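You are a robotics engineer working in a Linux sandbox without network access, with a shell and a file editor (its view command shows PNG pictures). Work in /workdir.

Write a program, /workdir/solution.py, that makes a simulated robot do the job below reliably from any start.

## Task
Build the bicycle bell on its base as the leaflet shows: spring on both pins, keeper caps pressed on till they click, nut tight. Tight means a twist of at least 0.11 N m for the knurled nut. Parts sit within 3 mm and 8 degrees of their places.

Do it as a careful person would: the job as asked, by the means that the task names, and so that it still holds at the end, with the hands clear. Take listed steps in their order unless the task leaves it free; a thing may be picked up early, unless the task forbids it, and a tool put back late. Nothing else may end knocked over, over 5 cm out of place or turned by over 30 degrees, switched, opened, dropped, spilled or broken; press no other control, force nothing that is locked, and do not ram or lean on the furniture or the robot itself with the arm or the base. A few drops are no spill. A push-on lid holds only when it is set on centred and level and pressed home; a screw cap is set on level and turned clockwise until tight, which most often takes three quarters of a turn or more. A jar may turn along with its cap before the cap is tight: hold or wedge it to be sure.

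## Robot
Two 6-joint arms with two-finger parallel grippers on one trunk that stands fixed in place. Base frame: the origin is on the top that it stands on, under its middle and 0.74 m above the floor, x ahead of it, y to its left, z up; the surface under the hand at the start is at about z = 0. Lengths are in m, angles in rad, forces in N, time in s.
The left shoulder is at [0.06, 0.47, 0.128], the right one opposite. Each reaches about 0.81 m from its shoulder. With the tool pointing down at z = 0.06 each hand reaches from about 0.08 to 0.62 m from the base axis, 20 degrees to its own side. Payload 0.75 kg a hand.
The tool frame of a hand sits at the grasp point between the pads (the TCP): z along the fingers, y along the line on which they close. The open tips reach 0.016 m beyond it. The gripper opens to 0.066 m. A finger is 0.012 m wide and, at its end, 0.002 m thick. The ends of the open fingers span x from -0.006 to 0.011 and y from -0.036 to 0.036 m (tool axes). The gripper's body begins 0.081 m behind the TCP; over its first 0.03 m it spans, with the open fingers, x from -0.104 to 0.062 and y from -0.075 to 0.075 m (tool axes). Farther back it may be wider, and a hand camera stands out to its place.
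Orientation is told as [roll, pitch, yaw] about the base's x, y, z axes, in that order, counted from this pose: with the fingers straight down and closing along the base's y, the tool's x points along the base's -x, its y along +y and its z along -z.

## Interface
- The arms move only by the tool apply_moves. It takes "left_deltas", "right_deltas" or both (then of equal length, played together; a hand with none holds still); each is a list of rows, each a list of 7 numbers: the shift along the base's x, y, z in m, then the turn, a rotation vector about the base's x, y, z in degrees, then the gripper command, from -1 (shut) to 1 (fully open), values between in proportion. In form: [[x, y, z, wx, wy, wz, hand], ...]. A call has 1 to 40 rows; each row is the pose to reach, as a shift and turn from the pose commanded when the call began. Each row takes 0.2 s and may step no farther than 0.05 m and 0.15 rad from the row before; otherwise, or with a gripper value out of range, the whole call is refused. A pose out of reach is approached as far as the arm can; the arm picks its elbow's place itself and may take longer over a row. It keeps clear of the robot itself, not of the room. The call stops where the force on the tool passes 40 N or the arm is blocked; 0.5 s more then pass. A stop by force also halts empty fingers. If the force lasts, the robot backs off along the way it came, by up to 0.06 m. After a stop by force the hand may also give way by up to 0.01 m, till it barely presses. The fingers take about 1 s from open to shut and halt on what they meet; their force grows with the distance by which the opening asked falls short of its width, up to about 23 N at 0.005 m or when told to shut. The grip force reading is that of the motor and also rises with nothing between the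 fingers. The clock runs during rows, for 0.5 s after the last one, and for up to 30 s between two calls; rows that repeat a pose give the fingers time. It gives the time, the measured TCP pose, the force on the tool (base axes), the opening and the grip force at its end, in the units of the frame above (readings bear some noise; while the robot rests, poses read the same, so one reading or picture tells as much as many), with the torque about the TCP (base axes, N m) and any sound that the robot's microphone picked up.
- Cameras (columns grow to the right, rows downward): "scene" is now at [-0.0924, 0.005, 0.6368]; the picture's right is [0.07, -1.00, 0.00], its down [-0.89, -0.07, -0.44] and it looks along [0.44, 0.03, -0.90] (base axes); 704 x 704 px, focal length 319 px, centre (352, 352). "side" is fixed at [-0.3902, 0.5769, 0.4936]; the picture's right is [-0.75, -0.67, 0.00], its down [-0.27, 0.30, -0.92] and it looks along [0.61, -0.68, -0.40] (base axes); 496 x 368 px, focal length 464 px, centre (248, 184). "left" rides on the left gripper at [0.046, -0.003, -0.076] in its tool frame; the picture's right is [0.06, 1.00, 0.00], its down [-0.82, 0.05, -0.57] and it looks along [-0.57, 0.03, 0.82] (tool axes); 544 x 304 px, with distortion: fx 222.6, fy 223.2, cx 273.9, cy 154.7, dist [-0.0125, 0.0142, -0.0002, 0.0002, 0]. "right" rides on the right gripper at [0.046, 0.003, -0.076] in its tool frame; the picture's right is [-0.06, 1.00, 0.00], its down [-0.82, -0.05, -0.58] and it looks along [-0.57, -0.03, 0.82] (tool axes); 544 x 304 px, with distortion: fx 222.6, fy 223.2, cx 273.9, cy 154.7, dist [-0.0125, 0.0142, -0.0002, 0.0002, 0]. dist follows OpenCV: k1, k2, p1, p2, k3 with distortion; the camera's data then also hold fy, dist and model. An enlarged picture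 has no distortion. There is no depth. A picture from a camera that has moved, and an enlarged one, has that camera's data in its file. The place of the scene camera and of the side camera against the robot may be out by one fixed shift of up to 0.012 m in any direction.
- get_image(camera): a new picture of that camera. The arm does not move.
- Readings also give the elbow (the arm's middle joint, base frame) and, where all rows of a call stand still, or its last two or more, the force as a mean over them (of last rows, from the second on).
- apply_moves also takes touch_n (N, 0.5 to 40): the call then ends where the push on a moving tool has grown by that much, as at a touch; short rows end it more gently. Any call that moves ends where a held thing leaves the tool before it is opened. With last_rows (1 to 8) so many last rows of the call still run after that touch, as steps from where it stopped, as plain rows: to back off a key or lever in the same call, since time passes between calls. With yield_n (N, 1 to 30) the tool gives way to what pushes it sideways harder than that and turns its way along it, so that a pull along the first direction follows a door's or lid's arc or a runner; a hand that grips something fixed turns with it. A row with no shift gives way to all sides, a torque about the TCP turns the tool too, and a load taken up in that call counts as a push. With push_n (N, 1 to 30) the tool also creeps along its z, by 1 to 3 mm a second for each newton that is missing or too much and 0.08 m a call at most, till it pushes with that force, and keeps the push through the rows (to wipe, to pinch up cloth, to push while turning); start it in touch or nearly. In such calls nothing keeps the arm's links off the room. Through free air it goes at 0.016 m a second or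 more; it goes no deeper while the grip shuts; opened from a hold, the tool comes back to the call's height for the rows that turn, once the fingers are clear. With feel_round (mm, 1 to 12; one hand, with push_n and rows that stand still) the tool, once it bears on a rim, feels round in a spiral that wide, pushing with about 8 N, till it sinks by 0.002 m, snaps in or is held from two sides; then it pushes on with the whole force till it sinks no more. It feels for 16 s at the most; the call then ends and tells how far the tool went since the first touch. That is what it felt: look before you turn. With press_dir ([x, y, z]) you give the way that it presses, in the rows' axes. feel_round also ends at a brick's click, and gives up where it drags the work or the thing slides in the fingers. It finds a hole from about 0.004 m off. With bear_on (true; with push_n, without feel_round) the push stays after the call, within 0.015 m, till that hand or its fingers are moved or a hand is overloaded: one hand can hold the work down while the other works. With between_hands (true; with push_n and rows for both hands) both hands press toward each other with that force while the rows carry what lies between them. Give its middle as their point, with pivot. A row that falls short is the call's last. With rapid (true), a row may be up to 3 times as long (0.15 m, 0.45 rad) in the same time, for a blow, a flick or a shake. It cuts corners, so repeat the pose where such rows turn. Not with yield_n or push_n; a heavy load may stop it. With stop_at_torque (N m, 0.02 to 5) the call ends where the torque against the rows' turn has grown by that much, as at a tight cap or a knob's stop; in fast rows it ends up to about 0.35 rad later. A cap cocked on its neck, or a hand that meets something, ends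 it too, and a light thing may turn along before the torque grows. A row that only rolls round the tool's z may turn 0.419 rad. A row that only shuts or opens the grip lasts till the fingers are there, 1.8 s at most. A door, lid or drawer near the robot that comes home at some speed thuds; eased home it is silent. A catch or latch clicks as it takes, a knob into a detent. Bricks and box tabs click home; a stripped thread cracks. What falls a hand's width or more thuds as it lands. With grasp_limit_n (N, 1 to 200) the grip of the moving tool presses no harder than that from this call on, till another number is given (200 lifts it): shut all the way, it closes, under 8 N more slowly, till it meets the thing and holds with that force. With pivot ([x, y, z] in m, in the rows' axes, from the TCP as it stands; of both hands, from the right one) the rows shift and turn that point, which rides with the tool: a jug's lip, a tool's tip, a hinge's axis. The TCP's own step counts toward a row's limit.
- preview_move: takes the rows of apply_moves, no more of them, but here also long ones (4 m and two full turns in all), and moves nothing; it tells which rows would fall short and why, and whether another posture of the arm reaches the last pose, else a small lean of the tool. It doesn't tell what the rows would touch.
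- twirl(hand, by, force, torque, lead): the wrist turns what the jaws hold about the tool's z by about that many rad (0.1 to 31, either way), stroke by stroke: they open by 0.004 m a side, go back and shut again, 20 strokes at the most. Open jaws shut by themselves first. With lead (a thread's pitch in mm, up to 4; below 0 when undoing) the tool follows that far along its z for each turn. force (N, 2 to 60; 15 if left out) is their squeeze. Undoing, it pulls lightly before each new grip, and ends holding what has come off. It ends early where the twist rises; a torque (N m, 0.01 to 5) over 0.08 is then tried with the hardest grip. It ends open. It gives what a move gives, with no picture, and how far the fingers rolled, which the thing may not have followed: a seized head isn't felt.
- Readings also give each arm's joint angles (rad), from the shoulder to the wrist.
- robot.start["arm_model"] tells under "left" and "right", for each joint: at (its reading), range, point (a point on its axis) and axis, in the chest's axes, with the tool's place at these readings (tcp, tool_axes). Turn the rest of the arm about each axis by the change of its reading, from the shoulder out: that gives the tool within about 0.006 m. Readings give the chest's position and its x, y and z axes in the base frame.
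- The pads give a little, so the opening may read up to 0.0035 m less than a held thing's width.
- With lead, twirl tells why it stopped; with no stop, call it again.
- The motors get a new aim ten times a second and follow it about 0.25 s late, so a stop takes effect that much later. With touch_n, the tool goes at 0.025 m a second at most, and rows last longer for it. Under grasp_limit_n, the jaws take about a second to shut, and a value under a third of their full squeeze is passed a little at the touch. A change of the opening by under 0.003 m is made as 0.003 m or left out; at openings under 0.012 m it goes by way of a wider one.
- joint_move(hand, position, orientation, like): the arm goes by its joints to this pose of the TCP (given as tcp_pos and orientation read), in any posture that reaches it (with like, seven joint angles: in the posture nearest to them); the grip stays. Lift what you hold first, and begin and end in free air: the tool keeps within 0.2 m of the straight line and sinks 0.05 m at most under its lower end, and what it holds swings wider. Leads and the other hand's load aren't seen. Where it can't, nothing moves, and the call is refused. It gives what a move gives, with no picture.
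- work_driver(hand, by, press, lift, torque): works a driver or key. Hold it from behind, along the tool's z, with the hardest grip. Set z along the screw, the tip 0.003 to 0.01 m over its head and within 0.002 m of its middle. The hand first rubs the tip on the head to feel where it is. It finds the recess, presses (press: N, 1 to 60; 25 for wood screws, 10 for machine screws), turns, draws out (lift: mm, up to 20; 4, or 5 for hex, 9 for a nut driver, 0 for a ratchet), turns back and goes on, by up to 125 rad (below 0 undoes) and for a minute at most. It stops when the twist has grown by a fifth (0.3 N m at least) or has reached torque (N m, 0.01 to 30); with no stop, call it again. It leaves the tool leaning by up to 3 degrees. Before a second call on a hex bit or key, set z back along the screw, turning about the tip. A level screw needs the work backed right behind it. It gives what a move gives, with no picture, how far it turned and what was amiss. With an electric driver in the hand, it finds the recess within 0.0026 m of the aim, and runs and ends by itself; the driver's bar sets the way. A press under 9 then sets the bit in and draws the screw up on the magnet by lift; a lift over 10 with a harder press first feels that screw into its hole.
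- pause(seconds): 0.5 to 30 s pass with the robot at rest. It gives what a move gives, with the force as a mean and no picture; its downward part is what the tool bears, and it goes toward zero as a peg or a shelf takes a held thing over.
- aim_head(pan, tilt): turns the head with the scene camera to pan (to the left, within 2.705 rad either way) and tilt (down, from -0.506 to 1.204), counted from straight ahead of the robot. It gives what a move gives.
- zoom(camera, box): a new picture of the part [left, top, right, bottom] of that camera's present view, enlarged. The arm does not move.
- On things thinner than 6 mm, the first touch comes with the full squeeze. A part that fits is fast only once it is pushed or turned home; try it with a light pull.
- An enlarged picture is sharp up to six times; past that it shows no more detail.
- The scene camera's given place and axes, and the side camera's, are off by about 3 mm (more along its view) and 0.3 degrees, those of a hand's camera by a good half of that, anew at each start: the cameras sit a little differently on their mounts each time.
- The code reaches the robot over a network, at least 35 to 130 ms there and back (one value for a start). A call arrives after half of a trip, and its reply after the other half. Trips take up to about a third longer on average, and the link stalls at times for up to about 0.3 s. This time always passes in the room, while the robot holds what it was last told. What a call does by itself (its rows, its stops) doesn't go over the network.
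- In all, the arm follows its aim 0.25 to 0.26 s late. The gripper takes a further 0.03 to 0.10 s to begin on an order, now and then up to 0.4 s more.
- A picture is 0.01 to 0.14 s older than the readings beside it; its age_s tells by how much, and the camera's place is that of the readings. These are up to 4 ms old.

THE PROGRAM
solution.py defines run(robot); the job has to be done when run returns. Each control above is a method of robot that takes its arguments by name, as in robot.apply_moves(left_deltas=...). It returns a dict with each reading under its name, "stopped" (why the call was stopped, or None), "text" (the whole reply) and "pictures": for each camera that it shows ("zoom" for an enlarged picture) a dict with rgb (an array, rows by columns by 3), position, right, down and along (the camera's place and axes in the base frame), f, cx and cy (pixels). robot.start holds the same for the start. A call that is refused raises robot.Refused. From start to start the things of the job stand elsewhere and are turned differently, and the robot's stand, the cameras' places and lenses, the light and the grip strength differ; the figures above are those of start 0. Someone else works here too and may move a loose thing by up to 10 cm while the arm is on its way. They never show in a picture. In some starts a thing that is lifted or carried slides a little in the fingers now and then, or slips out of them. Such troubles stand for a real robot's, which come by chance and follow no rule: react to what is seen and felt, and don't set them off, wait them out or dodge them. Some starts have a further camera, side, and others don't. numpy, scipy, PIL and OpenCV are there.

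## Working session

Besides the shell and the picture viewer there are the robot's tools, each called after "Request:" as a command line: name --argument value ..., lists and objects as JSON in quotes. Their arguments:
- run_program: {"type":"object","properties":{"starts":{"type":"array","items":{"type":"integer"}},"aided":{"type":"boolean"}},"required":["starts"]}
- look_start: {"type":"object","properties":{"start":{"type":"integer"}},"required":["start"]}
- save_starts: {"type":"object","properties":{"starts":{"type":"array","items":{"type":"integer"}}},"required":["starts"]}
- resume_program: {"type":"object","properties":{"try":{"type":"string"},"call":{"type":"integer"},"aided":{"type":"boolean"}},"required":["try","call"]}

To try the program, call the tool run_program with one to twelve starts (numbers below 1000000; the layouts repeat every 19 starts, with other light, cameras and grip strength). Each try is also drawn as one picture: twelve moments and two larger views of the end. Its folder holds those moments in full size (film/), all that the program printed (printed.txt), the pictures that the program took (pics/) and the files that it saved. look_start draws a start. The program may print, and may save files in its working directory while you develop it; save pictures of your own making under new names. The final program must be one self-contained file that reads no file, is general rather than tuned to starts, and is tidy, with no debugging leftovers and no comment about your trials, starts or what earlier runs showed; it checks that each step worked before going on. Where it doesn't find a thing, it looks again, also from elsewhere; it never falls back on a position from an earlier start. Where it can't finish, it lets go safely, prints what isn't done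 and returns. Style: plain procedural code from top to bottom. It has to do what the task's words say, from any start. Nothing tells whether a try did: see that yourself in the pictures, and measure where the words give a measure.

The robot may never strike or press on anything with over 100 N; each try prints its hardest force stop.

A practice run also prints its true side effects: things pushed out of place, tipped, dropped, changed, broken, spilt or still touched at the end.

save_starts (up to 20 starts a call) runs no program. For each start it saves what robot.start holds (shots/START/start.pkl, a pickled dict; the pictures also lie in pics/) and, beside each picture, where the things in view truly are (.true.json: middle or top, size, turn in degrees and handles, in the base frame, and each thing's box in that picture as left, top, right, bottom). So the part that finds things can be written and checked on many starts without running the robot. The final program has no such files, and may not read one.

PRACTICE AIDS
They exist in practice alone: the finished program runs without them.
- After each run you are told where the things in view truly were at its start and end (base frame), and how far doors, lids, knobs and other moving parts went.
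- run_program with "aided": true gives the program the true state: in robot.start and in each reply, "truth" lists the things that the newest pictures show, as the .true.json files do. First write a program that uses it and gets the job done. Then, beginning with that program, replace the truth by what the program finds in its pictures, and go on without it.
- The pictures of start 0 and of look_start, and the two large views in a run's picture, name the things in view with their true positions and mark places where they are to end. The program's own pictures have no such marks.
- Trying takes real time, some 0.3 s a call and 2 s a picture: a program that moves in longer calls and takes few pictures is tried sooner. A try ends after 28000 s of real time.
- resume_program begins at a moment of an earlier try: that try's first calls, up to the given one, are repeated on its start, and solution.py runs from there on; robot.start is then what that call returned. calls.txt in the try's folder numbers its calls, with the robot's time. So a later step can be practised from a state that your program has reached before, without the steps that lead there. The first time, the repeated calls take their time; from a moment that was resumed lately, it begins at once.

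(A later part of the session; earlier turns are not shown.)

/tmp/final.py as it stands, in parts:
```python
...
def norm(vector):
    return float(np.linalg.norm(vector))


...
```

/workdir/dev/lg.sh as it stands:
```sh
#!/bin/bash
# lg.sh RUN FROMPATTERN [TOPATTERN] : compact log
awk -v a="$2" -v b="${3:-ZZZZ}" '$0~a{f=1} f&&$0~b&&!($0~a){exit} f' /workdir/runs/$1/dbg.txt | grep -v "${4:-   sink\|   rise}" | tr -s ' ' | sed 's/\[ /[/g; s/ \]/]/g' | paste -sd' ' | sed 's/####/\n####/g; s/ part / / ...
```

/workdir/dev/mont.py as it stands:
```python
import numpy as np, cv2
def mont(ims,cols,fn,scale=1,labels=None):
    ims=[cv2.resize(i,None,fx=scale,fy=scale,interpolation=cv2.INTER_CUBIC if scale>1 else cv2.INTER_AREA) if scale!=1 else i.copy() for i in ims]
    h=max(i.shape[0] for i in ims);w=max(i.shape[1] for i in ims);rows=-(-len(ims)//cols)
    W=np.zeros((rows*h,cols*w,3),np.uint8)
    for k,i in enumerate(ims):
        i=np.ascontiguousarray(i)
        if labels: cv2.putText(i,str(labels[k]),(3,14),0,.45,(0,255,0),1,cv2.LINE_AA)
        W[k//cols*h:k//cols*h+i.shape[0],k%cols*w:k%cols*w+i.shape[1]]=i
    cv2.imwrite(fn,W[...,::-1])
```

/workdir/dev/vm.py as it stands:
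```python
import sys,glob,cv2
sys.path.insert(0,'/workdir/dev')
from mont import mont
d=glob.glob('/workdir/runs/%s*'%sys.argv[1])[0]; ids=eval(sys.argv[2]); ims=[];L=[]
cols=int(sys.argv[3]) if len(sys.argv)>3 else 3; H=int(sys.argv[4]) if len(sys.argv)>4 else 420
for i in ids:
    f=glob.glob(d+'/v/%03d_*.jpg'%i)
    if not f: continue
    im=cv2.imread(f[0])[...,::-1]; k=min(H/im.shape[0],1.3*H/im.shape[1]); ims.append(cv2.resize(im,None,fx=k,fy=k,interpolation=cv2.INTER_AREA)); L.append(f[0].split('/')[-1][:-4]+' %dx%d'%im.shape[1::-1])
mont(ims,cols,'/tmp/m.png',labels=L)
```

Request:
run_program --starts '[4,9,1,7,8,12,11,5]' --aided true

```text
start 4: the program ran to its end; ended at 1263 s after 1235 calls; force stops 0; side effects: none; picture: runs/025_start4/film.png
truly, at the start (base frame, m): thumb lever middle [0.311, 0.153, 0.032], turned -85.0 degrees; return spring middle [0.327, 0.057, 0.025], turned -85.0 degrees; step gear middle [0.223, 0.152, 0.027], turned -85.0 degrees; bell rotor middle [0.161, -0.21, 0.013], turned 136.0 degrees; striker ring middle [0.294, -0.287, 0.025], turned -88.0 degrees; striker ring middle [0.296, -0.342, 0.025], turned -88.0 degrees; bell dome middle [0.411, -0.207, 0.024], turned -89.0 degrees; keeper cap middle [0.298, -0.392, 0.024], turned -88.0 degrees; keeper cap middle [0.299, -0.436, 0.024], turned -88.0 degrees; knurled nut middle [0.296, -0.225, 0.007], turned -161.0 degrees; dome board middle [0.352, -0.355, 0.013], turned -88.0 degrees; leaflet middle [0.613, -0.14, 0.133], turned -96.0 degrees
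truly, at the end (base frame, m): thumb lever middle [0.262, -0.079, 0.087], turned -94.0 degrees; return spring middle [0.252, -0.11, 0.081], turned 86.0 degrees; step gear middle [0.29, -0.11, 0.082], turned 33.0 degrees; bell rotor middle [0.27, -0.11, 0.091], turned -93.0 degrees; bell dome middle [0.27, -0.11, 0.106], turned -136.0 degrees; knurled nut middle [0.27, -0.11, 0.13], turned -111.0 degrees; dome board middle [0.352, -0.355, 0.013], turned -88.0 degrees; gear board middle [0.278, 0.103, 0.016], turned -85.0 degrees
Trouble with the gear: the fingers did not get down to it
Trouble with the gear: it was not seen in the fingers
Trouble with the gear: it was not at its place
The bell is built.
time 1054

start 9: the program ran to its end; ended at 808 s after 556 calls; force stops 0; side effects: none; picture: runs/025_start9/film.png
truly, at the start (base frame, m): thumb lever middle [0.264, 0.142, 0.032], turned -120.0 degrees; return spring middle [0.221, 0.054, 0.025], turned -120.0 degrees; step gear middle [0.192, 0.192, 0.027], turned -120.0 degrees; bell rotor middle [0.327, 0.068, 0.008], turned 86.0 degrees; striker ring middle [0.276, -0.223, 0.025], turned -84.0 degrees; striker ring middle [0.281, -0.278, 0.025], turned -84.0 degrees; bell dome middle [0.413, -0.062, 0.018], turned 169.0 degrees; keeper cap middle [0.286, -0.327, 0.024], turned -84.0 degrees; keeper cap middle [0.291, -0.372, 0.024], turned -84.0 degrees; knurled nut middle [0.174, -0.291, 0.007], turned -175.0 degrees; dome board middle [0.338, -0.287, 0.013], turned -84.0 degrees; gear board middle [0.208, 0.12, 0.016], turned -120.0 degrees; leaflet middle [0.603, -0.092, 0.133], turned -96.0 degrees
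truly, at the end (base frame, m): thumb lever middle [0.26, -0.03, 0.087], turned -87.0 degrees; return spring middle [0.242, 0.064, 0.017], turned 32.0 degrees; step gear middle [0.192, 0.192, 0.027], turned -120.0 degrees; bell rotor middle [0.327, 0.068, 0.008], turned 86.0 degrees; striker ring middle [0.276, -0.223, 0.025], turned -84.0 degrees; striker ring middle [0.281, -0.278, 0.025], turned -84.0 degrees; bell dome middle [0.413, -0.062, 0.018], turned 169.0 degrees; keeper cap middle [0.286, -0.327, 0.024], turned -84.0 degrees; keeper cap middle [0.291, -0.372, 0.024], turned -84.0 degrees; knurled nut middle [0.174, -0.291, 0.007], turned -175.0 degrees; dome board middle [0.338, -0.287, 0.013], turned -84.0 degrees; gear board middle [0.207, 0.12, 0.016], turned -120.0 degrees
Trouble with the spring: stopped in row 14 (right hand): the held thing left the tool; the commanded pose is now the measured one
Trouble with the spring: no hand can take it
Trouble with the spring: what was taken for it is something else
Trouble with the spring: what was taken for it is something else
Trouble with the spring: what was taken for it is something else
Trouble with the spring: what was taken for it is something else
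Trouble with the spring: no hand can take it
Trouble with the spring: what was taken for it is something else
Trouble with the spring: what was taken for it is something else
Trouble with the spring: no hand can take it
Trouble with the spring: no hand can take it
Trouble with the spring: no hand can take it
Stopped: the spring could not be fitted
Not done: spring, gear, rotor, first ring, second ring, first cap, second cap, dome, nut
time 639

start 1: the program ran to its end; ended at 321 s after 285 calls; force stops 0; side effects: none; picture: runs/025_start1/film.png
truly, at the start (base frame, m): thumb lever middle [0.282, 0.262, 0.032], turned -93.0 degrees; return spring middle [0.283, 0.164, 0.025], turned -93.0 degrees; step gear middle [0.194, 0.275, 0.027], turned -93.0 degrees; bell rotor middle [0.345, 0.164, 0.014], turned 32.0 degrees; striker ring middle [0.224, -0.167, 0.025], turned -93.0 degrees; striker ring middle [0.222, -0.222, 0.025], turned -93.0 degrees; bell dome middle [0.377, 0.04, 0.021], turned -176.0 degrees; keeper cap middle [0.22, -0.272, 0.024], turned -93.0 degrees; keeper cap middle [0.218, -0.317, 0.024], turned -93.0 degrees; knurled nut middle [0.241, -0.015, 0.007], turned 176.0 degrees; gear board middle [0.241, 0.217, 0.016], turned -93.0 degrees; dome board middle [0.276, -0.24, 0.013], turned -93.0 degrees; leaflet middle [0.615, 0.144, 0.133], turned -81.0 degrees
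truly, at the end (base frame, m): thumb lever middle [0.31, 0.07, 0.087], turned -84.0 degrees; return spring middle [0.269, 0.126, 0.017], turned 10.0 degrees; step gear middle [0.193, 0.275, 0.027], turned -93.0 degrees; bell rotor middle [0.345, 0.165, 0.014], turned 31.0 degrees; striker ring middle [0.224, -0.167, 0.025], turned -93.0 degrees; striker ring middle [0.222, -0.222, 0.025], turned -93.0 degrees; bell dome middle [0.377, 0.04, 0.021], turned -176.0 degrees; keeper cap middle [0.22, -0.272, 0.024], turned -93.0 degrees; keeper cap middle [0.218, -0.317, 0.024], turned -93.0 degrees; knurled nut middle [0.241, -0.015, 0.007], turned 176.0 degrees; dome board middle [0.276, -0.24, 0.013], turned -93.0 degrees; gear board middle [0.24, 0.217, 0.016], turned -93.0 degrees
Trouble with the spring: stopped in row 5 (left hand): the held thing left the tool; the commanded pose is now the measured one
Trouble with the spring: no hand can take it
Trouble with the spring: no hand can take it
Trouble with the spring: no hand can take it
Trouble with the spring: no hand can take it
Trouble with the spring: no hand can take it
Trouble with the spring: no hand can take it
Trouble with the spring: no hand can take it
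Trouble with the spring: no hand can take it
Trouble with the spring: no hand can take it
Trouble with the spring: no hand can take it
Trouble with the spring: no hand can take it
Stopped: the spring could not be fitted
Not done: spring, gear, rotor, first ring, second ring, first cap, second cap, dome, nut
time 264

start 7: the program ran to its end; ended at 702 s after 511 calls; force stops 0; side effects: none; picture: runs/025_start7/film.png
truly, at the start (base frame, m): thumb lever middle [0.114, 0.264, 0.032], turned -81.0 degrees; return spring middle [0.137, 0.169, 0.025], turned -81.0 degrees; step gear middle [0.026, 0.257, 0.027], turned -81.0 degrees; bell rotor middle [0.104, -0.004, 0.013], turned 136.0 degrees; striker ring middle [0.148, -0.084, 0.025], turned -90.0 degrees; striker ring middle [0.148, -0.139, 0.025], turned -90.0 degrees; bell dome middle [0.242, -0.298, 0.018], turned -157.0 degrees; knurled nut middle [0.131, -0.299, 0.007], turned 143.0 degrees; leaflet middle [0.425, 0.22, 0.133], turned -80.0 degrees; dome board middle [0.203, -0.153, 0.013], turned -90.0 degrees; gear board middle [0.084, 0.211, 0.016], turned -81.0 degrees
truly, at the end (base frame, m): thumb lever middle [0.161, 0.12, 0.087], turned -89.0 degrees; return spring middle [0.152, 0.089, 0.081], turned -95.0 degrees; step gear middle [0.19, 0.09, 0.082], turned 131.0 degrees; bell rotor middle [0.058, 0.038, 0.013], turned 133.0 degrees; striker ring middle [0.148, -0.084, 0.025], turned -90.0 degrees; striker ring middle [0.148, -0.139, 0.025], turned -90.0 degrees; bell dome middle [0.242, -0.298, 0.018], turned -157.0 degrees; keeper cap middle [0.148, -0.189, 0.024], turned -90.0 degrees; keeper cap middle [0.149, -0.234, 0.024], turned -90.0 degrees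; knurled nut middle [0.131, -0.299, 0.007], turned 143.0 degrees; leaflet middle [0.425, 0.22, 0.133], turned -80.0 degrees; stock pack middle [0.572, -0.47, 0.03], turned -98.0 degrees; dome board middle [0.203, -0.153, 0.013], turned -90.0 degrees; gear board middle [0.085, 0.21, 0.016], turned -81.0 degrees
Trouble with the rotor: it was not at its place
Trouble with the rotor: no hand can take it
Trouble with the rotor: no hand can take it
Trouble with the rotor: no hand can take it
Trouble with the rotor: no hand can take it
Trouble with the rotor: the fingers did not get down to it
Trouble with the rotor: no hand can take it
Trouble with the rotor: the fingers did not get down to it
Trouble with the rotor: the fingers did not get down to it
Trouble with the rotor: the fingers did not get down to it
Trouble with the rotor: the fingers did not get down to it
Trouble with the rotor: no hand can take it
Stopped: the rotor could not be fitted
Not done: rotor, first ring, second ring, first cap, second cap, dome, nut
time 632

start 8: the program ran to its end; ended at 1186 s after 1040 calls; force stops 0; side effects: none; picture: runs/025_start8/film.png
truly, at the start (base frame, m): thumb lever middle [0.206, -0.214, 0.032], turned 86.0 degrees; return spring middle [0.205, -0.117, 0.025], turned 86.0 degrees; step gear middle [0.293, -0.227, 0.027], turned 86.0 degrees; bell rotor middle [0.312, -0.09, 0.027], turned 136.0 degrees; striker ring middle [0.239, 0.114, 0.025], turned 75.0 degrees; striker ring middle [0.253, 0.167, 0.025], turned 75.0 degrees; bell dome middle [0.343, 0.182, 0.018], turned -159.0 degrees; keeper cap middle [0.266, 0.215, 0.024], turned 75.0 degrees; keeper cap middle [0.278, 0.259, 0.024], turned 75.0 degrees; knurled nut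 middle [0.066, -0.037, 0.007], turned -174.0 degrees; gear board middle [0.247, -0.169, 0.016], turned 86.0 degrees; dome board middle [0.204, 0.196, 0.013], turned 75.0 degrees
truly, at the end (base frame, m): thumb lever middle [0.138, -0.071, 0.087], turned 85.0 degrees; return spring middle [0.149, -0.04, 0.081], turned -94.0 degrees; step gear middle [0.109, -0.04, 0.082], turned -115.0 degrees; bell rotor middle [0.13, -0.04, 0.091], turned 90.0 degrees; striker ring middle [0.13, -0.061, 0.093], turned -107.0 degrees; striker ring middle [0.13, -0.019, 0.093], turned 43.0 degrees; bell dome middle [0.13, -0.04, 0.106], turned -75.0 degrees; keeper cap middle [0.13, -0.061, 0.1], turned -162.0 degrees; keeper cap middle [0.13, -0.019, 0.1], turned 46.0 degrees; knurled nut middle [0.066, -0.037, 0.007], turned -174.0 degrees; dome board middle [0.204, 0.196, 0.013], turned 75.0 degrees; gear board middle [0.247, -0.169, 0.016], turned 87.0 degrees
Trouble with the nut: the fingers did not get down to it
Trouble with the nut: the fingers did not get down to it
Trouble with the nut: the fingers did not get down to it
Trouble with the nut: the fingers did not get down to it
Trouble with the nut: the fingers did not get down to it
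Trouble with the nut: the fingers did not get down to it
Trouble with the nut: the fingers did not get down to it
Trouble with the nut: the fingers did not get down to it
Trouble with the nut: the fingers did not get down to it
Trouble with the nut: the fingers did not get down to it
Trouble with the nut: the fingers did not get down to it
Trouble with the nut: the fingers did not get down to it
Stopped: the nut could not be fitted
Not done: nut
time 1094

start 12: the program ran to its end; ended at 2629 s after 1528 calls; force stops 0; side effects: none; picture: runs/025_start12/film.png
truly, at the start (base frame, m): thumb lever middle [0.359, 0.171, 0.032], turned -129.0 degrees; return spring middle [0.303, 0.091, 0.025], turned -129.0 degrees; step gear middle [0.295, 0.233, 0.027], turned -129.0 degrees; bell rotor middle [0.213, -0.084, 0.013], turned -10.0 degrees; striker ring middle [0.15, -0.198, 0.025], turned -98.0 degrees; striker ring middle [0.142, -0.253, 0.025], turned -98.0 degrees; bell dome middle [0.296, -0.203, 0.027], turned -61.0 degrees; keeper cap middle [0.135, -0.302, 0.024], turned -98.0 degrees; keeper cap middle [0.129, -0.347, 0.024], turned -98.0 degrees; knurled nut middle [0.057, -0.221, 0.008], turned 39.0 degrees; gear board middle [0.3, 0.158, 0.016], turned -129.0 degrees; dome board middle [0.195, -0.275, 0.013], turned -98.0 degrees; leaflet middle [0.62, -0.027, 0.133], turned -93.0 degrees
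truly, at the end (base frame, m): thumb lever middle [0.262, 0.021, 0.087], turned -96.0 degrees; return spring middle [0.251, -0.01, 0.081], turned 87.0 degrees; step gear middle [0.29, -0.01, 0.082], turned 115.0 degrees; bell rotor middle [0.27, -0.01, 0.091], turned 91.0 degrees; striker ring middle [0.27, 0.011, 0.093], turned 6.0 degrees; striker ring middle [0.271, -0.031, 0.093], turned -175.0 degrees; bell dome middle [0.296, -0.203, 0.027], turned -61.0 degrees; keeper cap middle [0.27, 0.011, 0.1], turned 28.0 degrees; keeper cap middle [0.27, -0.031, 0.1], turned 137.0 degrees; knurled nut middle [0.057, -0.221, 0.008], turned 39.0 degrees; dome board middle [0.195, -0.275, 0.013], turned -98.0 degrees; gear board middle [0.3, 0.158, 0.016], turned -129.0 degrees
Trouble with the dome: what was taken for it is something else
Trouble with the dome: it was not found
Trouble with the dome: it was not found
Trouble with the dome: it was not found
Trouble with the dome: it was not found
Trouble with the dome: it was not found
Trouble with the dome: it was not found
Trouble with the dome: it was not found
Trouble with the dome: it was not found
Trouble with the dome: it was not found
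Trouble with the dome: it was not found
Trouble with the dome: it was not found
Stopped: the dome could not be fitted
Not done: dome, nut
time 1811

start 11: the program ran to its end; ended at 2474 s after 1591 calls; force stops 0; side effects: none; picture: runs/025_start11/film.png
truly, at the start (base frame, m): thumb lever middle [0.226, 0.254, 0.032], turned -76.0 degrees; return spring middle [0.256, 0.161, 0.025], turned -76.0 degrees; step gear middle [0.138, 0.239, 0.027], turned -76.0 degrees; bell rotor middle [0.392, 0.085, 0.013], turned -22.0 degrees; striker ring middle [0.233, -0.105, 0.025], turned -77.0 degrees; striker ring middle [0.246, -0.159, 0.025], turned -77.0 degrees; bell dome middle [0.355, -0.198, 0.032], turned 57.0 degrees; keeper cap middle [0.257, -0.207, 0.024], turned -77.0 degrees; keeper cap middle [0.267, -0.251, 0.024], turned -77.0 degrees; knurled nut middle [0.26, -0.317, 0.007], turned -36.0 degrees; dome board middle [0.303, -0.161, 0.013], turned -77.0 degrees; gear board middle [0.2, 0.198, 0.016], turned -76.0 degrees; leaflet middle [0.648, -0.009, 0.133], turned -95.0 degrees
truly, at the end (base frame, m): thumb lever middle [0.312, 0.121, 0.087], turned -95.0 degrees; return spring middle [0.301, 0.09, 0.081], turned 87.0 degrees; step gear middle [0.341, 0.09, 0.082], turned -15.0 degrees; bell rotor middle [0.32, 0.09, 0.091], turned 88.0 degrees; striker ring middle [0.321, 0.112, 0.093], turned 113.0 degrees; striker ring middle [0.32, 0.07, 0.093], turned 128.0 degrees; bell dome middle [0.355, -0.198, 0.032], turned 57.0 degrees; keeper cap middle [0.321, 0.111, 0.1], turned 138.0 degrees; keeper cap middle [0.319, 0.069, 0.1], turned 151.0 degrees; knurled nut middle [0.26, -0.317, 0.007], turned -36.0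 degrees; gear board middle [0.201, 0.197, 0.016], turned -76.0 degrees; dome board middle [0.303, -0.16, 0.013], turned -77.0 degrees
Trouble with the dome: what was taken for it is something else
Trouble with the dome: it was not found
Trouble with the dome: it was not found
Trouble with the dome: it was not found
Trouble with the dome: it was not found
Trouble with the dome: it was not found
Trouble with the dome: what was taken for it is something else
Trouble with the dome: it was not found
Trouble with the dome: what was taken for it is something else
Trouble with the dome: it was not found
Trouble with the dome: it was not found
Trouble with the dome: it was not found
Stopped: the dome could not be fitted
Not done: dome, nut
time 1774

start 5: the program ran to its end; ended at 2319 s after 1495 calls; force stops 0; side effects: none; picture: runs/025_start5/film.png
truly, at the start (base frame, m): thumb lever middle [0.162, 0.212, 0.032], turned -88.0 degrees; return spring middle [0.172, 0.115, 0.025], turned -88.0 degrees; step gear middle [0.074, 0.217, 0.027], turned -88.0 degrees; bell rotor middle [0.136, 0.037, 0.014], turned -72.0 degrees; striker ring middle [0.18, -0.198, 0.025], turned -55.0 degrees; striker ring middle [0.211, -0.243, 0.025], turned -55.0 degrees; bell dome middle [0.35, -0.207, 0.032], turned -140.0 degrees; keeper cap middle [0.24, -0.284, 0.024], turned -55.0 degrees; keeper cap middle [0.266, -0.321, 0.024], turned -55.0 degrees; knurled nut middle [0.133, -0.02, 0.007], turned 89.0 degrees; dome board middle [0.265, -0.224, 0.013], turned -55.0 degrees; leaflet middle [0.547, 0.124, 0.133], turned -90.0 degrees; gear board middle [0.126, 0.163, 0.016], turned -88.0 degrees
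truly, at the end (base frame, m): thumb lever middle [0.211, 0.07, 0.087], turned -92.0 degrees; return spring middle [0.201, 0.039, 0.081], turned 86.0 degrees; step gear middle [0.24, 0.04, 0.082], turned -51.0 degrees; bell rotor middle [0.22, 0.04, 0.091], turned 91.0 degrees; striker ring middle [0.219, 0.061, 0.093], turned 116.0 degrees; striker ring middle [0.22, 0.019, 0.093], turned 0.0 degrees; bell dome middle [0.35, -0.207, 0.032], turned -140.0 degrees; keeper cap middle [0.22, 0.061, 0.1], turned 135.0 degrees; keeper cap middle [0.22, 0.019, 0.1], turned -151.0 degrees; knurled nut middle [0.133, -0.02, 0.007], turned 89.0 degrees; dome board middle [0.265, -0.224, 0.013], turned -55.0 degrees; gear board middle [0.126, 0.162, 0.016], turned -88.0 degrees; stock pack middle [0.622, -0.52, 0.03], turned -98.0 degrees
Trouble with the dome: what was taken for it is something else
Trouble with the dome: it was not found
Trouble with the dome: it was not found
Trouble with the dome: it was not found
Trouble with the dome: it was not found
Trouble with the dome: it was not found
Trouble with the dome: it was not found
Trouble with the dome: it was not found
Trouble with the dome: it was not found
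Trouble with the dome: it was not found
Trouble with the dome: it was not found
Trouble with the dome: it was not found
Stopped: the dome could not be fitted
Not done: dome, nut
time 1653
```

```bash
cd /workdir; for s in 5 11 12; do grep -h "identify dome" runs/025_start$s/dbg.txt | head -5; done; for s in 9 1; do bash dev/lg.sh 025_start$s "== plan spring" "MISHAP" | cut -c1-1200; grep -A8 -m1 "MISHAP spring" runs/025_start$s/dbg.txt | cut -c1-150 | head -3; done; bash dev/lg.sh 025_start8 "checkpoint.* nut" "ZZZ" "   rise" | cut -c1-1500 | head -4;  bash dev/lg.sh 025_start7 "MISHAP rotor no" "ZZZ" "   rise" | cut -c1-1300 | sed -n '4,6p'
```

```text
  identify dome scene [ 349.12 -208.54   32.19] 1.48 0.33
  identify dome scene [ 349.12 -208.54   32.2 ] 1.48 0.33
  identify dome right [ 352.41 -210.34   27.69] 2.09 0.29
  identify dome right [ 352.49 -210.4    27.63] 2.05 0.28
  identify dome right [ 352.41 -210.45   27.77] 2.0 0.3
  identify dome scene [ 355.98 -193.16   32.13] 1.7 0.33
  identify dome scene [ 356.25 -193.31   31.74] 1.74 0.33
  identify dome right [ 358.72 -194.41   27.73] 1.33 0.3
  identify dome right [ 358.74 -194.34   27.59] 1.34 0.29
  identify dome right [ 358.78 -194.42   27.91] 1.32 0.32
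  identify dome scene [ 295.1  -196.5    24.61] 15.18 0.56
  identify dome scene [ 295.22 -196.58   24.35] 15.26 0.55
  identify dome right [ 293.34 -197.98   29.63] 15.05 0.29
  identify dome right [ 293.35 -198.06   29.54] 15.04 0.27
  identify dome right [ 293.24 -198.03   29.83] 15.01 0.3
== plan spring 1.33 right -12.0 travel left 0 0.02 3.0 [32.95 121.53] travel right 0.2 0.2 -0.49 [126.28 22.4] v31 spring 0.65 [-2.72 1.92 4.97 0.31 0.28 -0.57] v32 spring 0.65 [0.52 -0.17 -0.24 0.26 -0.17 0.54] v33 spring 0.65 [0.1 -0.2 -0. -0.06 -0.33 0.24] shut 39.4 v34 spring 0.62 [0.12 -0.62 0.05 -0.26 -0.01 0.16] v35 spring 0.6 [-0.52 0.05 -0.13 0.06 -0.56 0.18] travel right 0.2 0.2 -2.23 [23.74 12.85] REPLY stopped in row 14 (right hand): the held thing left the tool; the commanded pose is now the measured one heard: thud | stopped in row 14 (right hand): the held thing left the tool; the commanded pose is now the measured one
MISHAP spring stopped in row 14 (right hand): the held thing left the tool; the commanded pose is now the measured one
   rise [ 0.53  1.28 -1.85] [-0.38  0.23  0.01] [-6.6, -13.8, -8.0]
   rise [0.16 0.9  0.44] [-0.31  0.13  0.01] [-5.7, -14.1, -7.4]
== plan spring 1.34 left -12.0 travel left 0.2 0.2 -4.37 [23.08 29.39] v32 spring 0.62 [-3.17 0.82 2.18 -0.1 0.56 0.31] v33 spring 0.65 [0.1 0.18 0.08 -0.13 -0.14 -0.03] v34 spring 0.67 [-0.11 -0.23 -0.28 0.06 -0.12 0.05] shut 39.3 v35 spring 0.59 [-0.44 -0.43 0.06 -0.04 -0.42 -0.01] v36 spring 0.61 [0.38 0.02 0.4 -0.25 -0.46 -0.11] travel left 0.2 0.2 -5.42 [27.54 20.99] REPLY stopped in row 5 (left hand): the held thing left the tool; the commanded pose is now the measured one heard: thud | stopped in row 5 (left hand): the held thing left the tool; the commanded pose is now the measured one
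MISHAP spring stopped in row 5 (left hand): the held thing left the tool; the commanded pose is now the measured one
   rise [ 1.2  -1.22 -3.33] [ 0.65  0.36 -0.01] [-5.6, 8.9, -6.2]
   rise [ 0.77 -0.56 -1.91] [ 0.87  0.5  -0.01] [-5.1, 9.2, -5.9]

#### checkpoint 823 nut t=721 travel left 0 0.02 3.0 [41.92 118.81] travel right 0.2 0.2 -7.61 [124.27 13.31] v206 around 0.49 1254 [-5.27 3.81 6.4 2.66 1.7 2.67] v207 identify nut right [68.38 -35.34 7.24] 1.59 0.55 == relay nut 9.95 right -48.0 travel right 0.2 0.2 -10.01 [28.45 30.51] v208 around 0.48 833 [-3.14 1.47 -1.27 -1.01 -0.21 -0.62] v209 nut 0.58 [-0.2 -2.38 1.44 1.59 0.48 0.01] sink 15.0 [20.6 -5.97 -17.71] [0.44 -0.24 0.08] sink 9.7 [17.53 -2.68 -7.05] [0.89 0.06 0.03] sink 6.2 [10.25 -3.88 -5.66] [0.23 -0.01 -0.09] sink 5.0 [4.45 0.36 -5.1] [0.09 0.27 0.11] sink 6.5 [-0.81 -0.71 -0.92] [-0.1 -0.03 -0.05] v210 nut 0.51 [-3.91 1.51 -0.04 -0.04 0.75 0.11] sink 17.0 [24.22 -5.77 -19.82] [0.15 0.28 -0.21] REPLY None right hand out of reach, approached as far as the arm can: row 1 (row 1: the arm would meet the robot's body; short by 0.007 m and 0.0 rad) MISHAP nut the fingers did not get down to it 
#### checkpoint 846 nut t=768 == relay nut 11.0 right -48.0 travel right 0.2 0.2 -0.56 [16.42 31.66] v211 around 0.52 769 [2.76 2.5 -1.61 0.07 0.09 0.04] v212 nut 0.56 [-0.32 -3.26 1.68 0.16 -0.47 -0.16] sink 12.6 [22.14 -4.46 -11.49] [0.8 -0.26 -0.26] sink 8.6 [13.42 -3.46 -8.02] [0.76 0.12 -0.4] sink 5.5 [8.1 -1.9 -5.73] [0.16 0.07 -0.07] sink 5.0 [3.79 -0.35 -2.54] [0.11 0.15 0.02] sink 4.5 [0.19 -0.1 -0.75] [0.08 0.24 0.11] v213 nut 0.51 [-2.35 0.68 -0.34 -0.19 0.35 0.07] sink 17.1 [23.79 -5.27 -19.75] [-0.16 -0.01 -0.12] REPLY None right hand out of reach, approached as far as the arm can: row 1 (row 1: the arm would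 meet the robot's body; short by 0.004 m and 0.0 rad) MISHAP nut the fingers did not get down to it REPLY None right hand out of reach, approached as far as the arm can: row 1 (row 1: the arm would meet the robot's body; short by 0.021 m and 0.052 rad) 
#### checkpoint 869 nut t=801 == relay nut 12.17 right -48.0 travel right 0 0.02 3.0 [12.92 31.46] v214 around 0.51 776 [3.35 1.58 -0.86 0.03 0.04 0.08] v215 nut 0.57 [-0.15 -2.91 1.41 0.07 -0.51 -0.04] sink 14.0 [19.75 -5.58 -16.33] [0.29 -0.36 -0.67] sink 9.2 [17.95 -1.66 -5.76] [0.85 0.27 0.18] sink 6.0 [9.27 -1.81 -6.72] [0.51 0.27 0.28] sink 5.0 [4.52 -1.46 -3.4] [-0.01 -0.07 -0.17] sink 5.8 [1.22 -1.29 0.61] [0.04 -0.05 -0.47] v216 nut 0.52 [-2.97 1.13 -0.87 -0.21 0.55 0.16] sink 17.4 [23.56 -5.02 -21.83] [-0.24 -0.08 0.2] REPLY None right hand out of reach, approached as far as the arm can: row 1 (row 1: the arm would meet the robot's body; short by 0.006 m and 0.0 rad) MISHAP nut the fingers did not get down to it 
#### checkpoint 321 rotor t=359 travel left 0.2 0.2 -1.02 [44.82 34.58] v83 around 0.52 1545 [2.74 -0.7 0.87 -0.62 -0.34 -0.35] v84 identify rotor left [53.94 35.45 12.19] 0.21 0.81 MISHAP rotor no hand can take it 
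#### checkpoint 331 rotor t=386 travel left 0.2 0.2 -1.4 [46.78 32.94] v85 around 0.5 1865 [4.78 -0.01 1.25 -1. 0.29 -0.38] v86 identify rotor left [53.98 35.22 11.78] 0.45 0.81 == relay rotor 4.32 left -30.0 travel left 0.04 0.04 0.01 [34.65 18.43] v87 around 0.53 1285 [-4.44 -1. -0.51 -0.58 -0.35 0.01] v88 rotor 0.69 [0.22 1.51 -0.61 0.44 -0.17 -0.02] sink 17.2 [12.95 -9.84 -29.02] [-0.33 -0.15 -0.25] sink 11.6 [9.04 -5.5 -17.64] [-0.04 -0.09 -0.31] sink 7.2 [5.89 -3.96 -10.42] [-0.14 -0.02 -0.31] sink 5.0 [3.65 -0.54 -6.02] [-0.08 0.08 -0.14] sink 6.9 [0.61 -0.09 -0.23] [0.06 0.1 -0.14] v89 rotor 0.64 [-1.36 -1.14 0.38 0.14 0.01 -0.13] sink 17.2 [17.05 -6.43 -23.83] [-0.9 -0.1 0.31] sink 10.3 [10.19 -6.24 -16.27] [-0.49 -0.18 -0.18] sink 7.0 [6.21 -3.53 -11.68] [0.03 0.32 -0.17] sink 4.8 [4.32 -2.35 -7.1] [0.05 0.12 0.31] sink 3.0 [2.61 -1.38 -4.6] [0.08 0.17 0.4] sink 3.0 [1.2 -0.5 -2.6] [0.07 0.17 0.4] sink 2.9 [-0.57 -0.94 0.42] [-0.02 0.23 0.4] v90 rotor 0.64 [-0.94 -1.25 0.35 -0.02 -0.05 -0.05] REPLY None left hand out of reach, approached as far as the arm can: row 1 (row 1: the arm would meet the robot's body; short by 0.004 m and 0.0 rad) MISHAP rotor the fingers did not get down to it REPLY None left hand out of reach, approached as far as the arm can: row 1 (row 1: t
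#### checkpoint 365 rotor t=429 MISHAP rotor no hand can take it 
```

```bash
cd /workdir; cat > dev/slides.py <<'E'
import re,glob,sys,numpy as np
for f in sorted(sum([glob.glob('/workdir/runs/%s*/dbg.txt'%a) for a in sys.argv[1:]],[])):
    k=None; st=0; out=[]; picks=0
    for l in open(f):
        m=re.match(r'== (plan|relay) (?:first |second )?(\w+)',l)
        if m: k=m[2]; st=1
        if l.startswith('  shut'): st=2; n=0; picks+=1
        m=re.match(r'  \[v(\d+)',l)
        if m: v=m[1]
        if 'left the tool' in l and l.startswith('MISHAP') or 'left the fingers' in l: out.append('LOST %s n%d'%(k,n))
        if l.startswith(('  open','MISHAP')): st=0
        m=re.match(r'  part (?:first |second )?(\w+) ([\d.]+) \[(.*)\]',l)
        if m and m[1]==k and st==2:
            g=np.array(m[3].split(),float); n+=1
            if n>1 and (np.linalg.norm(g[:3])>1.2 or np.linalg.norm(g[3:])>4): out.append('%s n%d v%s m%s %s'%(k,n,v,m[2],g.round(1).tolist()))
    print(f.split('/')[-2],picks,'picks;',' | '.join(out))
E
python dev/slides.py 016 017 018 019 02; bash dev/lg.sh 025_start4 "== plan gear" "== plan rotor" "   rise" | cut -c1-1500
```

```text
016_start16 2 picks; spring n2 v26 m0.12 [0.8, 0.0, -0.6, -1.6, -0.0, -3.9]
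016_start18 9 picks; ring n3 v93 m0.78 [0.4, 0.1, -1.3, -0.1, -0.2, 0.2]
017_start13 9 picks; spring n3 v27 m0.28 [0.1, 0.2, 0.1, 1.1, 5.6, 0.2]
017_start16 9 picks; spring n3 v27 m0.33 [-0.1, -0.1, 0.2, 0.3, 4.9, 0.1]
017_start18 1 picks; 
017_start6 9 picks; ring n2 v83 m0.58 [-0.2, -0.6, 0.9, -3.6, 1.8, 0.7]
018_start13 11 picks; spring n3 v37 m0.44 [-0.5, 0.2, -0.1, 1.1, 4.6, 0.2] | rotor n14 v99 m0.52 [-0.1, 0.4, -1.2, 0.2, 0.0, -0.0] | LOST nut n5
018_start16 12 picks; LOST nut n1 | LOST nut n0
018_start18 12 picks; ring n3 v107 m0.82 [0.3, -0.3, -2.4, -0.3, -0.3, -0.1] | cap n5 v228 m0.68 [-0.4, -0.6, 0.5, -11.3, 2.6, -0.2]
018_start2 9 picks; cap n3 v159 m0.74 [0.0, 0.9, -1.3, 0.0, 0.0, -0.2]
018_start3 7 picks; 
018_start6 8 picks; 
019_start16 0 picks; 
020_start16 0 picks; 
021_start3 5 picks; dome n3 v65 m0.57 [-0.4, -0.8, 1.6, 0.4, -0.1, 1.3] | dome n4 v66 m0.61 [0.5, 0.5, -1.5, -0.6, 0.2, -1.3] | nut n6 v92 m0.18 [-1.1, -1.5, -0.7, -0.3, 1.6, -0.7] | nut n7 v93 m0.56 [-0.5, -3.1, 3.0, 16.4, -3.3, 2.4]
023_start1 2 picks; 
023_start17 11 picks; 
023_start4 2 picks; LOST spring n2
023_start7 2 picks; 
023_start8 9 picks; 
023_start9 2 picks; spring n3 v35 m0.31 [-1.6, -0.4, -0.0, -0.1, -0.9, -0.6] | spring n4 v36 m0.33 [-2.2, -0.3, -0.2, -0.2, -0.8, -2.4] | spring n5 v40 m0.31 [3.9, 0.0, 0.1, 0.2, 0.2, -0.9]
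024_start17 0 picks; 
025_start1 2 picks; LOST spring n2
025_start11 8 picks; ring n7 v127 m0.61 [-0.2, -0.2, -0.4, -3.8, -1.2, 1.9] | ring n8 v130 m0.64 [0.2, -0.2, 0.2, -5.5, -1.4, 1.4]
025_start12 8 picks; spring n7 v48 m0.42 [-1.0, 0.7, 0.8, -1.0, 0.4, -0.2] | rotor n3 v80 m0.69 [0.0, -0.5, -1.1, -0.1, -0.2, -4.0]
025_start4 13 picks; gear n3 v61 m0.17 [1.0, 1.8, 0.1, 3.4, -0.5, 1.1] | gear n4 v62 m0.24 [-4.4, 2.6, -3.0, 11.6, 29.2, 2.0]
025_start5 8 picks; 
025_start7 3 picks; 
025_start8 9 picks; dome n3 v201 m0.54 [-0.1, -0.3, -2.4, 0.2, 0.5, -1.6]
025_start9 2 picks; LOST spring n2
== plan gear 1.22 right 24.0 travel right 0.1 0.04 3.0 [17.66 33.72] v54 gear 0.58 [-5.09 2.44 7.14 -1.07 2.19 -8.31] sink 7.6 [1.3 -1.12 -18.48] [0.62 0.26 -0.14] sink 5.2 [0.51 0.16 -13.72] [0.21 0.09 -0.17] sink 4.0 [0.14 0.25 -11.54] [0.1 0.04 -0.21] sink 4.0 [0.07 0.13 -9.34] [0.07 -0.01 -0.12] sink 4.0 [-0.08 -0.22 -5.75] [-0.08 -0.03 -0.04] sink 4.6 [1.01 -0.25 -0.03] [0.12 -0.04 -0.12] v55 gear 0.45 [-0.38 -0.07 0.52 0.08 0.92 0.23] sink 4.4 [-0.19 -0.4 -10.99] [-0.27 0.7 0.25] sink 3.8 [-0.9 0.04 -8.8] [-0.51 0.36 0.36] sink 3.1 [-0.28 -1.15 -8.25] [-0.46 -0.14 -0.09] sink 3.0 [-0.37 0.69 -8.25] [-0.46 -0.14 -0.09] sink 3.0 [-0.13 0.37 -8.46] [-0.28 0.32 -0.12] sink 3.0 [-0.69 0.91 -12.08] [-0.42 0.29 0.36] sink 4.2 [-1.52 -0.24 -13.5] [-0.7 0.1 0.12] MISHAP gear the fingers did not get down to it 
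#### checkpoint 235 gear t=218 == plan gear 1.52 right -36.0 travel right 0 0.02 3.0 [62.76 36.22] v56 gear 0.62 [0.83 0.7 -5.41 0.87 -2. -0.29] sink 8.4 [1.49 3.85 -10.67] [0.64 -0.43 0.04] sink 5.0 [1.23 -1.22 -5.64] [0.11 0.1 0.07] sink 5.6 [-0.07 -0.39 -6.81] [-0.36 0.28 0.01] sink 6.8 [-0.58 -0.16 -4.08] [-0.8 0.4 0.08] sink 4.1 [-0.79 0.02 -2.91] [-1.01 0.49 0.08] sink 2.9 [0.06 -0.07 -0.11] [-1. 0.49 0.08] v57 gear 0.56 [0.18 -0.29 0.98 0.11 -0.1 0.21] sink 4.2 [0.15 -0.31 -11.91] [-0.79 0.41 0.22] sink 4.2 [0.43 -0.43 -12.6] [-0.68 0.21 0.11] sink 4.4 [-0.15 -0.45 -8.83] [-0.26 0.13 -0.16] sink 3.1 [0.23 -0.36 -5.28] [0.05 0.07 -0.16] sink 3.0 [-0.26 -0.16 -4.79] [-0.04 0.19 -0.23] sink 3.0 [-1.22 0.26 -4.45] [-0.42 0.28 -0.08] sink 3.0 [-1.94 0.53 -1.96] [-0.49 0.36 0.05] sink 2.0 [-1.67 0.7 -0.26] [-0.49 0.36 0.05] v58 gear 0.55 [-0.03 -0.44 -0.42 0. -0.02 0.] sink 4.4 [-0.62 -0.42 -8.55] [-0.23 0.07 0.03] sink 3.0 [0.66 -0.88 -5.15] [-0.22 -0.02 -0.26] sink 2.0 [0.62 -0.18 -2.33] [-0.09 -0.08 -0.22] sink 2.3 [0.56 0.25 -0.95] [-0.22 -0.02 -0.15] sink 1.0 [0.75 0.28 2.3] [0.09 -0.09 -0.15] shut 22.9 v59 gear 0.58 [0.06 -0.82 0.48 -0.03 0.01 0.37] v60 gear 0.6 [0.01 0.23 -0.05 -0.07 0. 0.11] travel right 0.04 0.1 3.0 [23.52 13.61] v61 gear 0.17 [1.01 1.85 0.13 3.35 -0.5 1.14] v62 gear 0.24 [-4.38 2.64 -2.96 11.56 29.17 1.98] MISHAP gear it was not seen in the fingers put down [120. 40. 0.] 0.0 travel right 0.04 0.1 1.48 [49.63 26.7] sink 17.3 [-0.27 1.9 -31.87] [0.17
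#### checkpoint 301 gear t=277 travel right 0.1 0.1 3.0 [18.11 43.64] v63 around 0.68 323 [-0. 3.97 2.29 0.6 0.29 0.01] v64 identify gear right [123.09 43.23 3.21] 12.73 0.42 == plan gear 0.18 right 12.0 travel right 0 0.02 3.0 [43.82 37.59] v65 around 0.7 259 [-1.56 1.81 0.37 -0.39 -0.28 -0.3] v66 gear 0.41 [0.93 -0.19 -2.83 -0.01 -0.29 0.31] sink 15.4 [0.24 1.64 -29.37] [-0.36 -0.19 0.32] sink 10.3 [0.1 -0.72 -24.36] [-0.72 -0.01 0.22] sink 8.5 [-0.11 -0.74 -21.36] [-0.74 -0.01 -0.18] sink 7.5 [-0.32 0.56 -14.77] [-0.31 0.32 -0.17] sink 5.2 [-0.62 -0.14 -10.07] [-0.27 0.16 -0.07] sink 5.0 [-0.76 0.15 -6.87] [-0.27 0.16 -0.07] sink 6.9 [-0.36 0.2 0.53] [-0.28 0.16 -0.18] v67 gear 0.22 [-0.51 -1.51 3.29 -0.08 -0.34 0.33] MISHAP gear it was not at its place 
#### checkpoint 324 gear t=295 travel right 0.04 0.04 0.63 [39.41 116.89] board 3.72 0.51 board 3.63 0.51 board 4.0 0.42 board 3.38 0.07 board 3.1 0.25 board 2.91 0.06 v68 identify gear scene [124.98 44.41 -1.56] 15.19 0.45 v69 identify gear scene [124.62 44.4 -0.82] 12.97 0.45 v70 identify gear scene [-61.05 418.89 11.51] 87.58 0.1 v71 identify gear scene [-50.85 494.79 12.71] 86.14 0.01 v72 identify gear scene [-60.61 419.43 10.94] 88.84 0.08 v73 identify gear scene [124.94 44.41 -1.37] 15.63 0.45 travel left 0 0.02 3.0 [118.33 40.78] v74 around 0.76 102 [-1.83 -2.04 -3.46 -1.14 -0.18 -0.12] v75 identify gear left [118.52 41.01 6.37] 12.88 0.48 == plan gear 0.23 right -12.0 travel left 0 0.02 5.85 [45.85 115.99] travel right 0.04 0.04 3.0 [116.84 39.26] v76 around 0.6 130 [-2.8 -7.42 -2.76 1.69 -0.48 0.53] v77 gear 0.36 [-2.27 -3.25 -1.28 5.4 -2.23 1.92] sink 20.1 [3.45 -1.24 -16.42] [2.09 -0.97 0.27] sink 5.7 [1.34 -0.06 -10.09] [0.74 -0.31 0.03] sink 5.0 [0.23 0.6 -5.46] [0.08 0.22 0.05] sink 5.5 [-0.03 -0.59 -2.46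] [-0.21 0.37 0.1] sink 2.5 [0.31 -0.37 -1.36] [-0.31 0.31 0.11] v78 gear 0.57 [0.52 0.62 0.48 5.03 -3.42 -0.89] sink 4.8 [0.81 0.48 -4.86] [1.74 -1.51 -0.07] sink 3.0 [0.43 0.48 -4.26] [1.52 -1.38 -0.08] sink 3.0 [0.11 -0.04 -3.46] [1.29 -1.32 0.01] sink 3.5 [-0.54 -0.39 -1.96] [1.03 -1.22 0.01] sink 2.0 [-0.99 -0.34 -1.87] [0.9 -1.23 0.02] sink 1.9 [-0.56 -0.18 -0.87] [0.75 -1.2 0.11] v79 gear 0.59 [-0.33 0.3 0.57 0.59 -0.35 -0.03] sink 4.3 [0.42 -0.04 -5.58] 
#### checkpoint 427 rotor t=377 travel right 0.04 0.1 3.0 [20.57 50.44] v94 around 0.51 1842 [2.41 0.52 0.8 0.42 -0.35 0.6] v95 identify rotor right [165.88 -211.29 13.17] 0.34 0.63
```

```bash
cd /workdir; python dev/vm.py 025_start9 "[34,35]" 2 420; cp /tmp/m.png /tmp/m1.png; python dev/vm.py 025_start1 "[35,36]" 2 420; python -c "
import cv2,numpy as np
a,b=cv2.imread('/tmp/m1.png'),cv2.imread('/tmp/m.png'); cv2.imwrite('/tmp/m.png',np.vstack([a,cv2.resize(b,a.shape[1::-1])]))"
```

```text
(no output)
```

View /tmp/m.png

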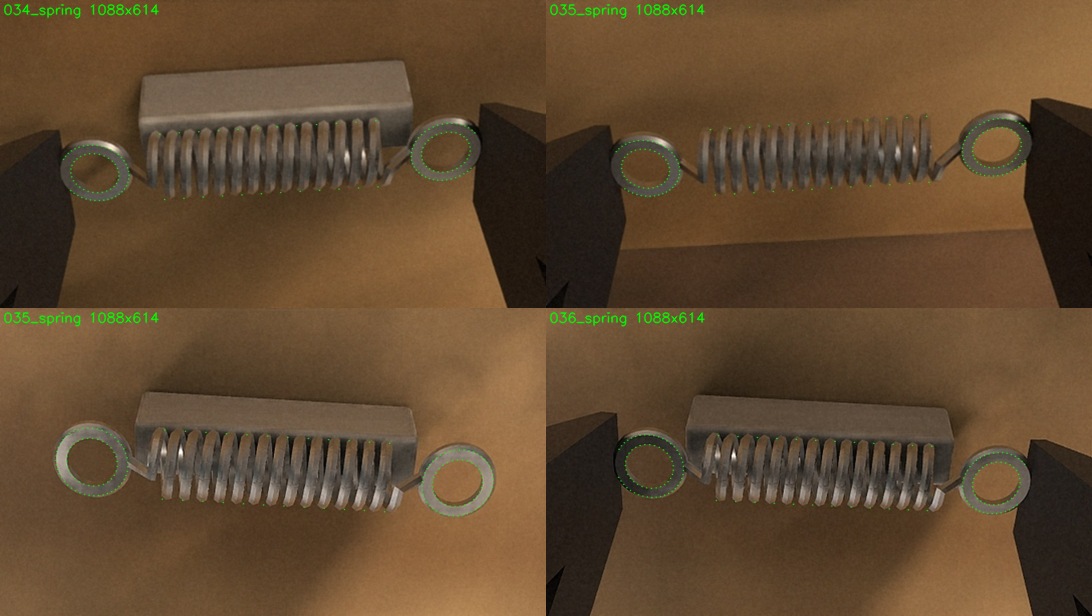

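```bash
cd /workdir; python dev/vm.py 025_start4 "[54,55,60,61,62,64,66,67,78]" 3 290
```

```text
(no output)
```

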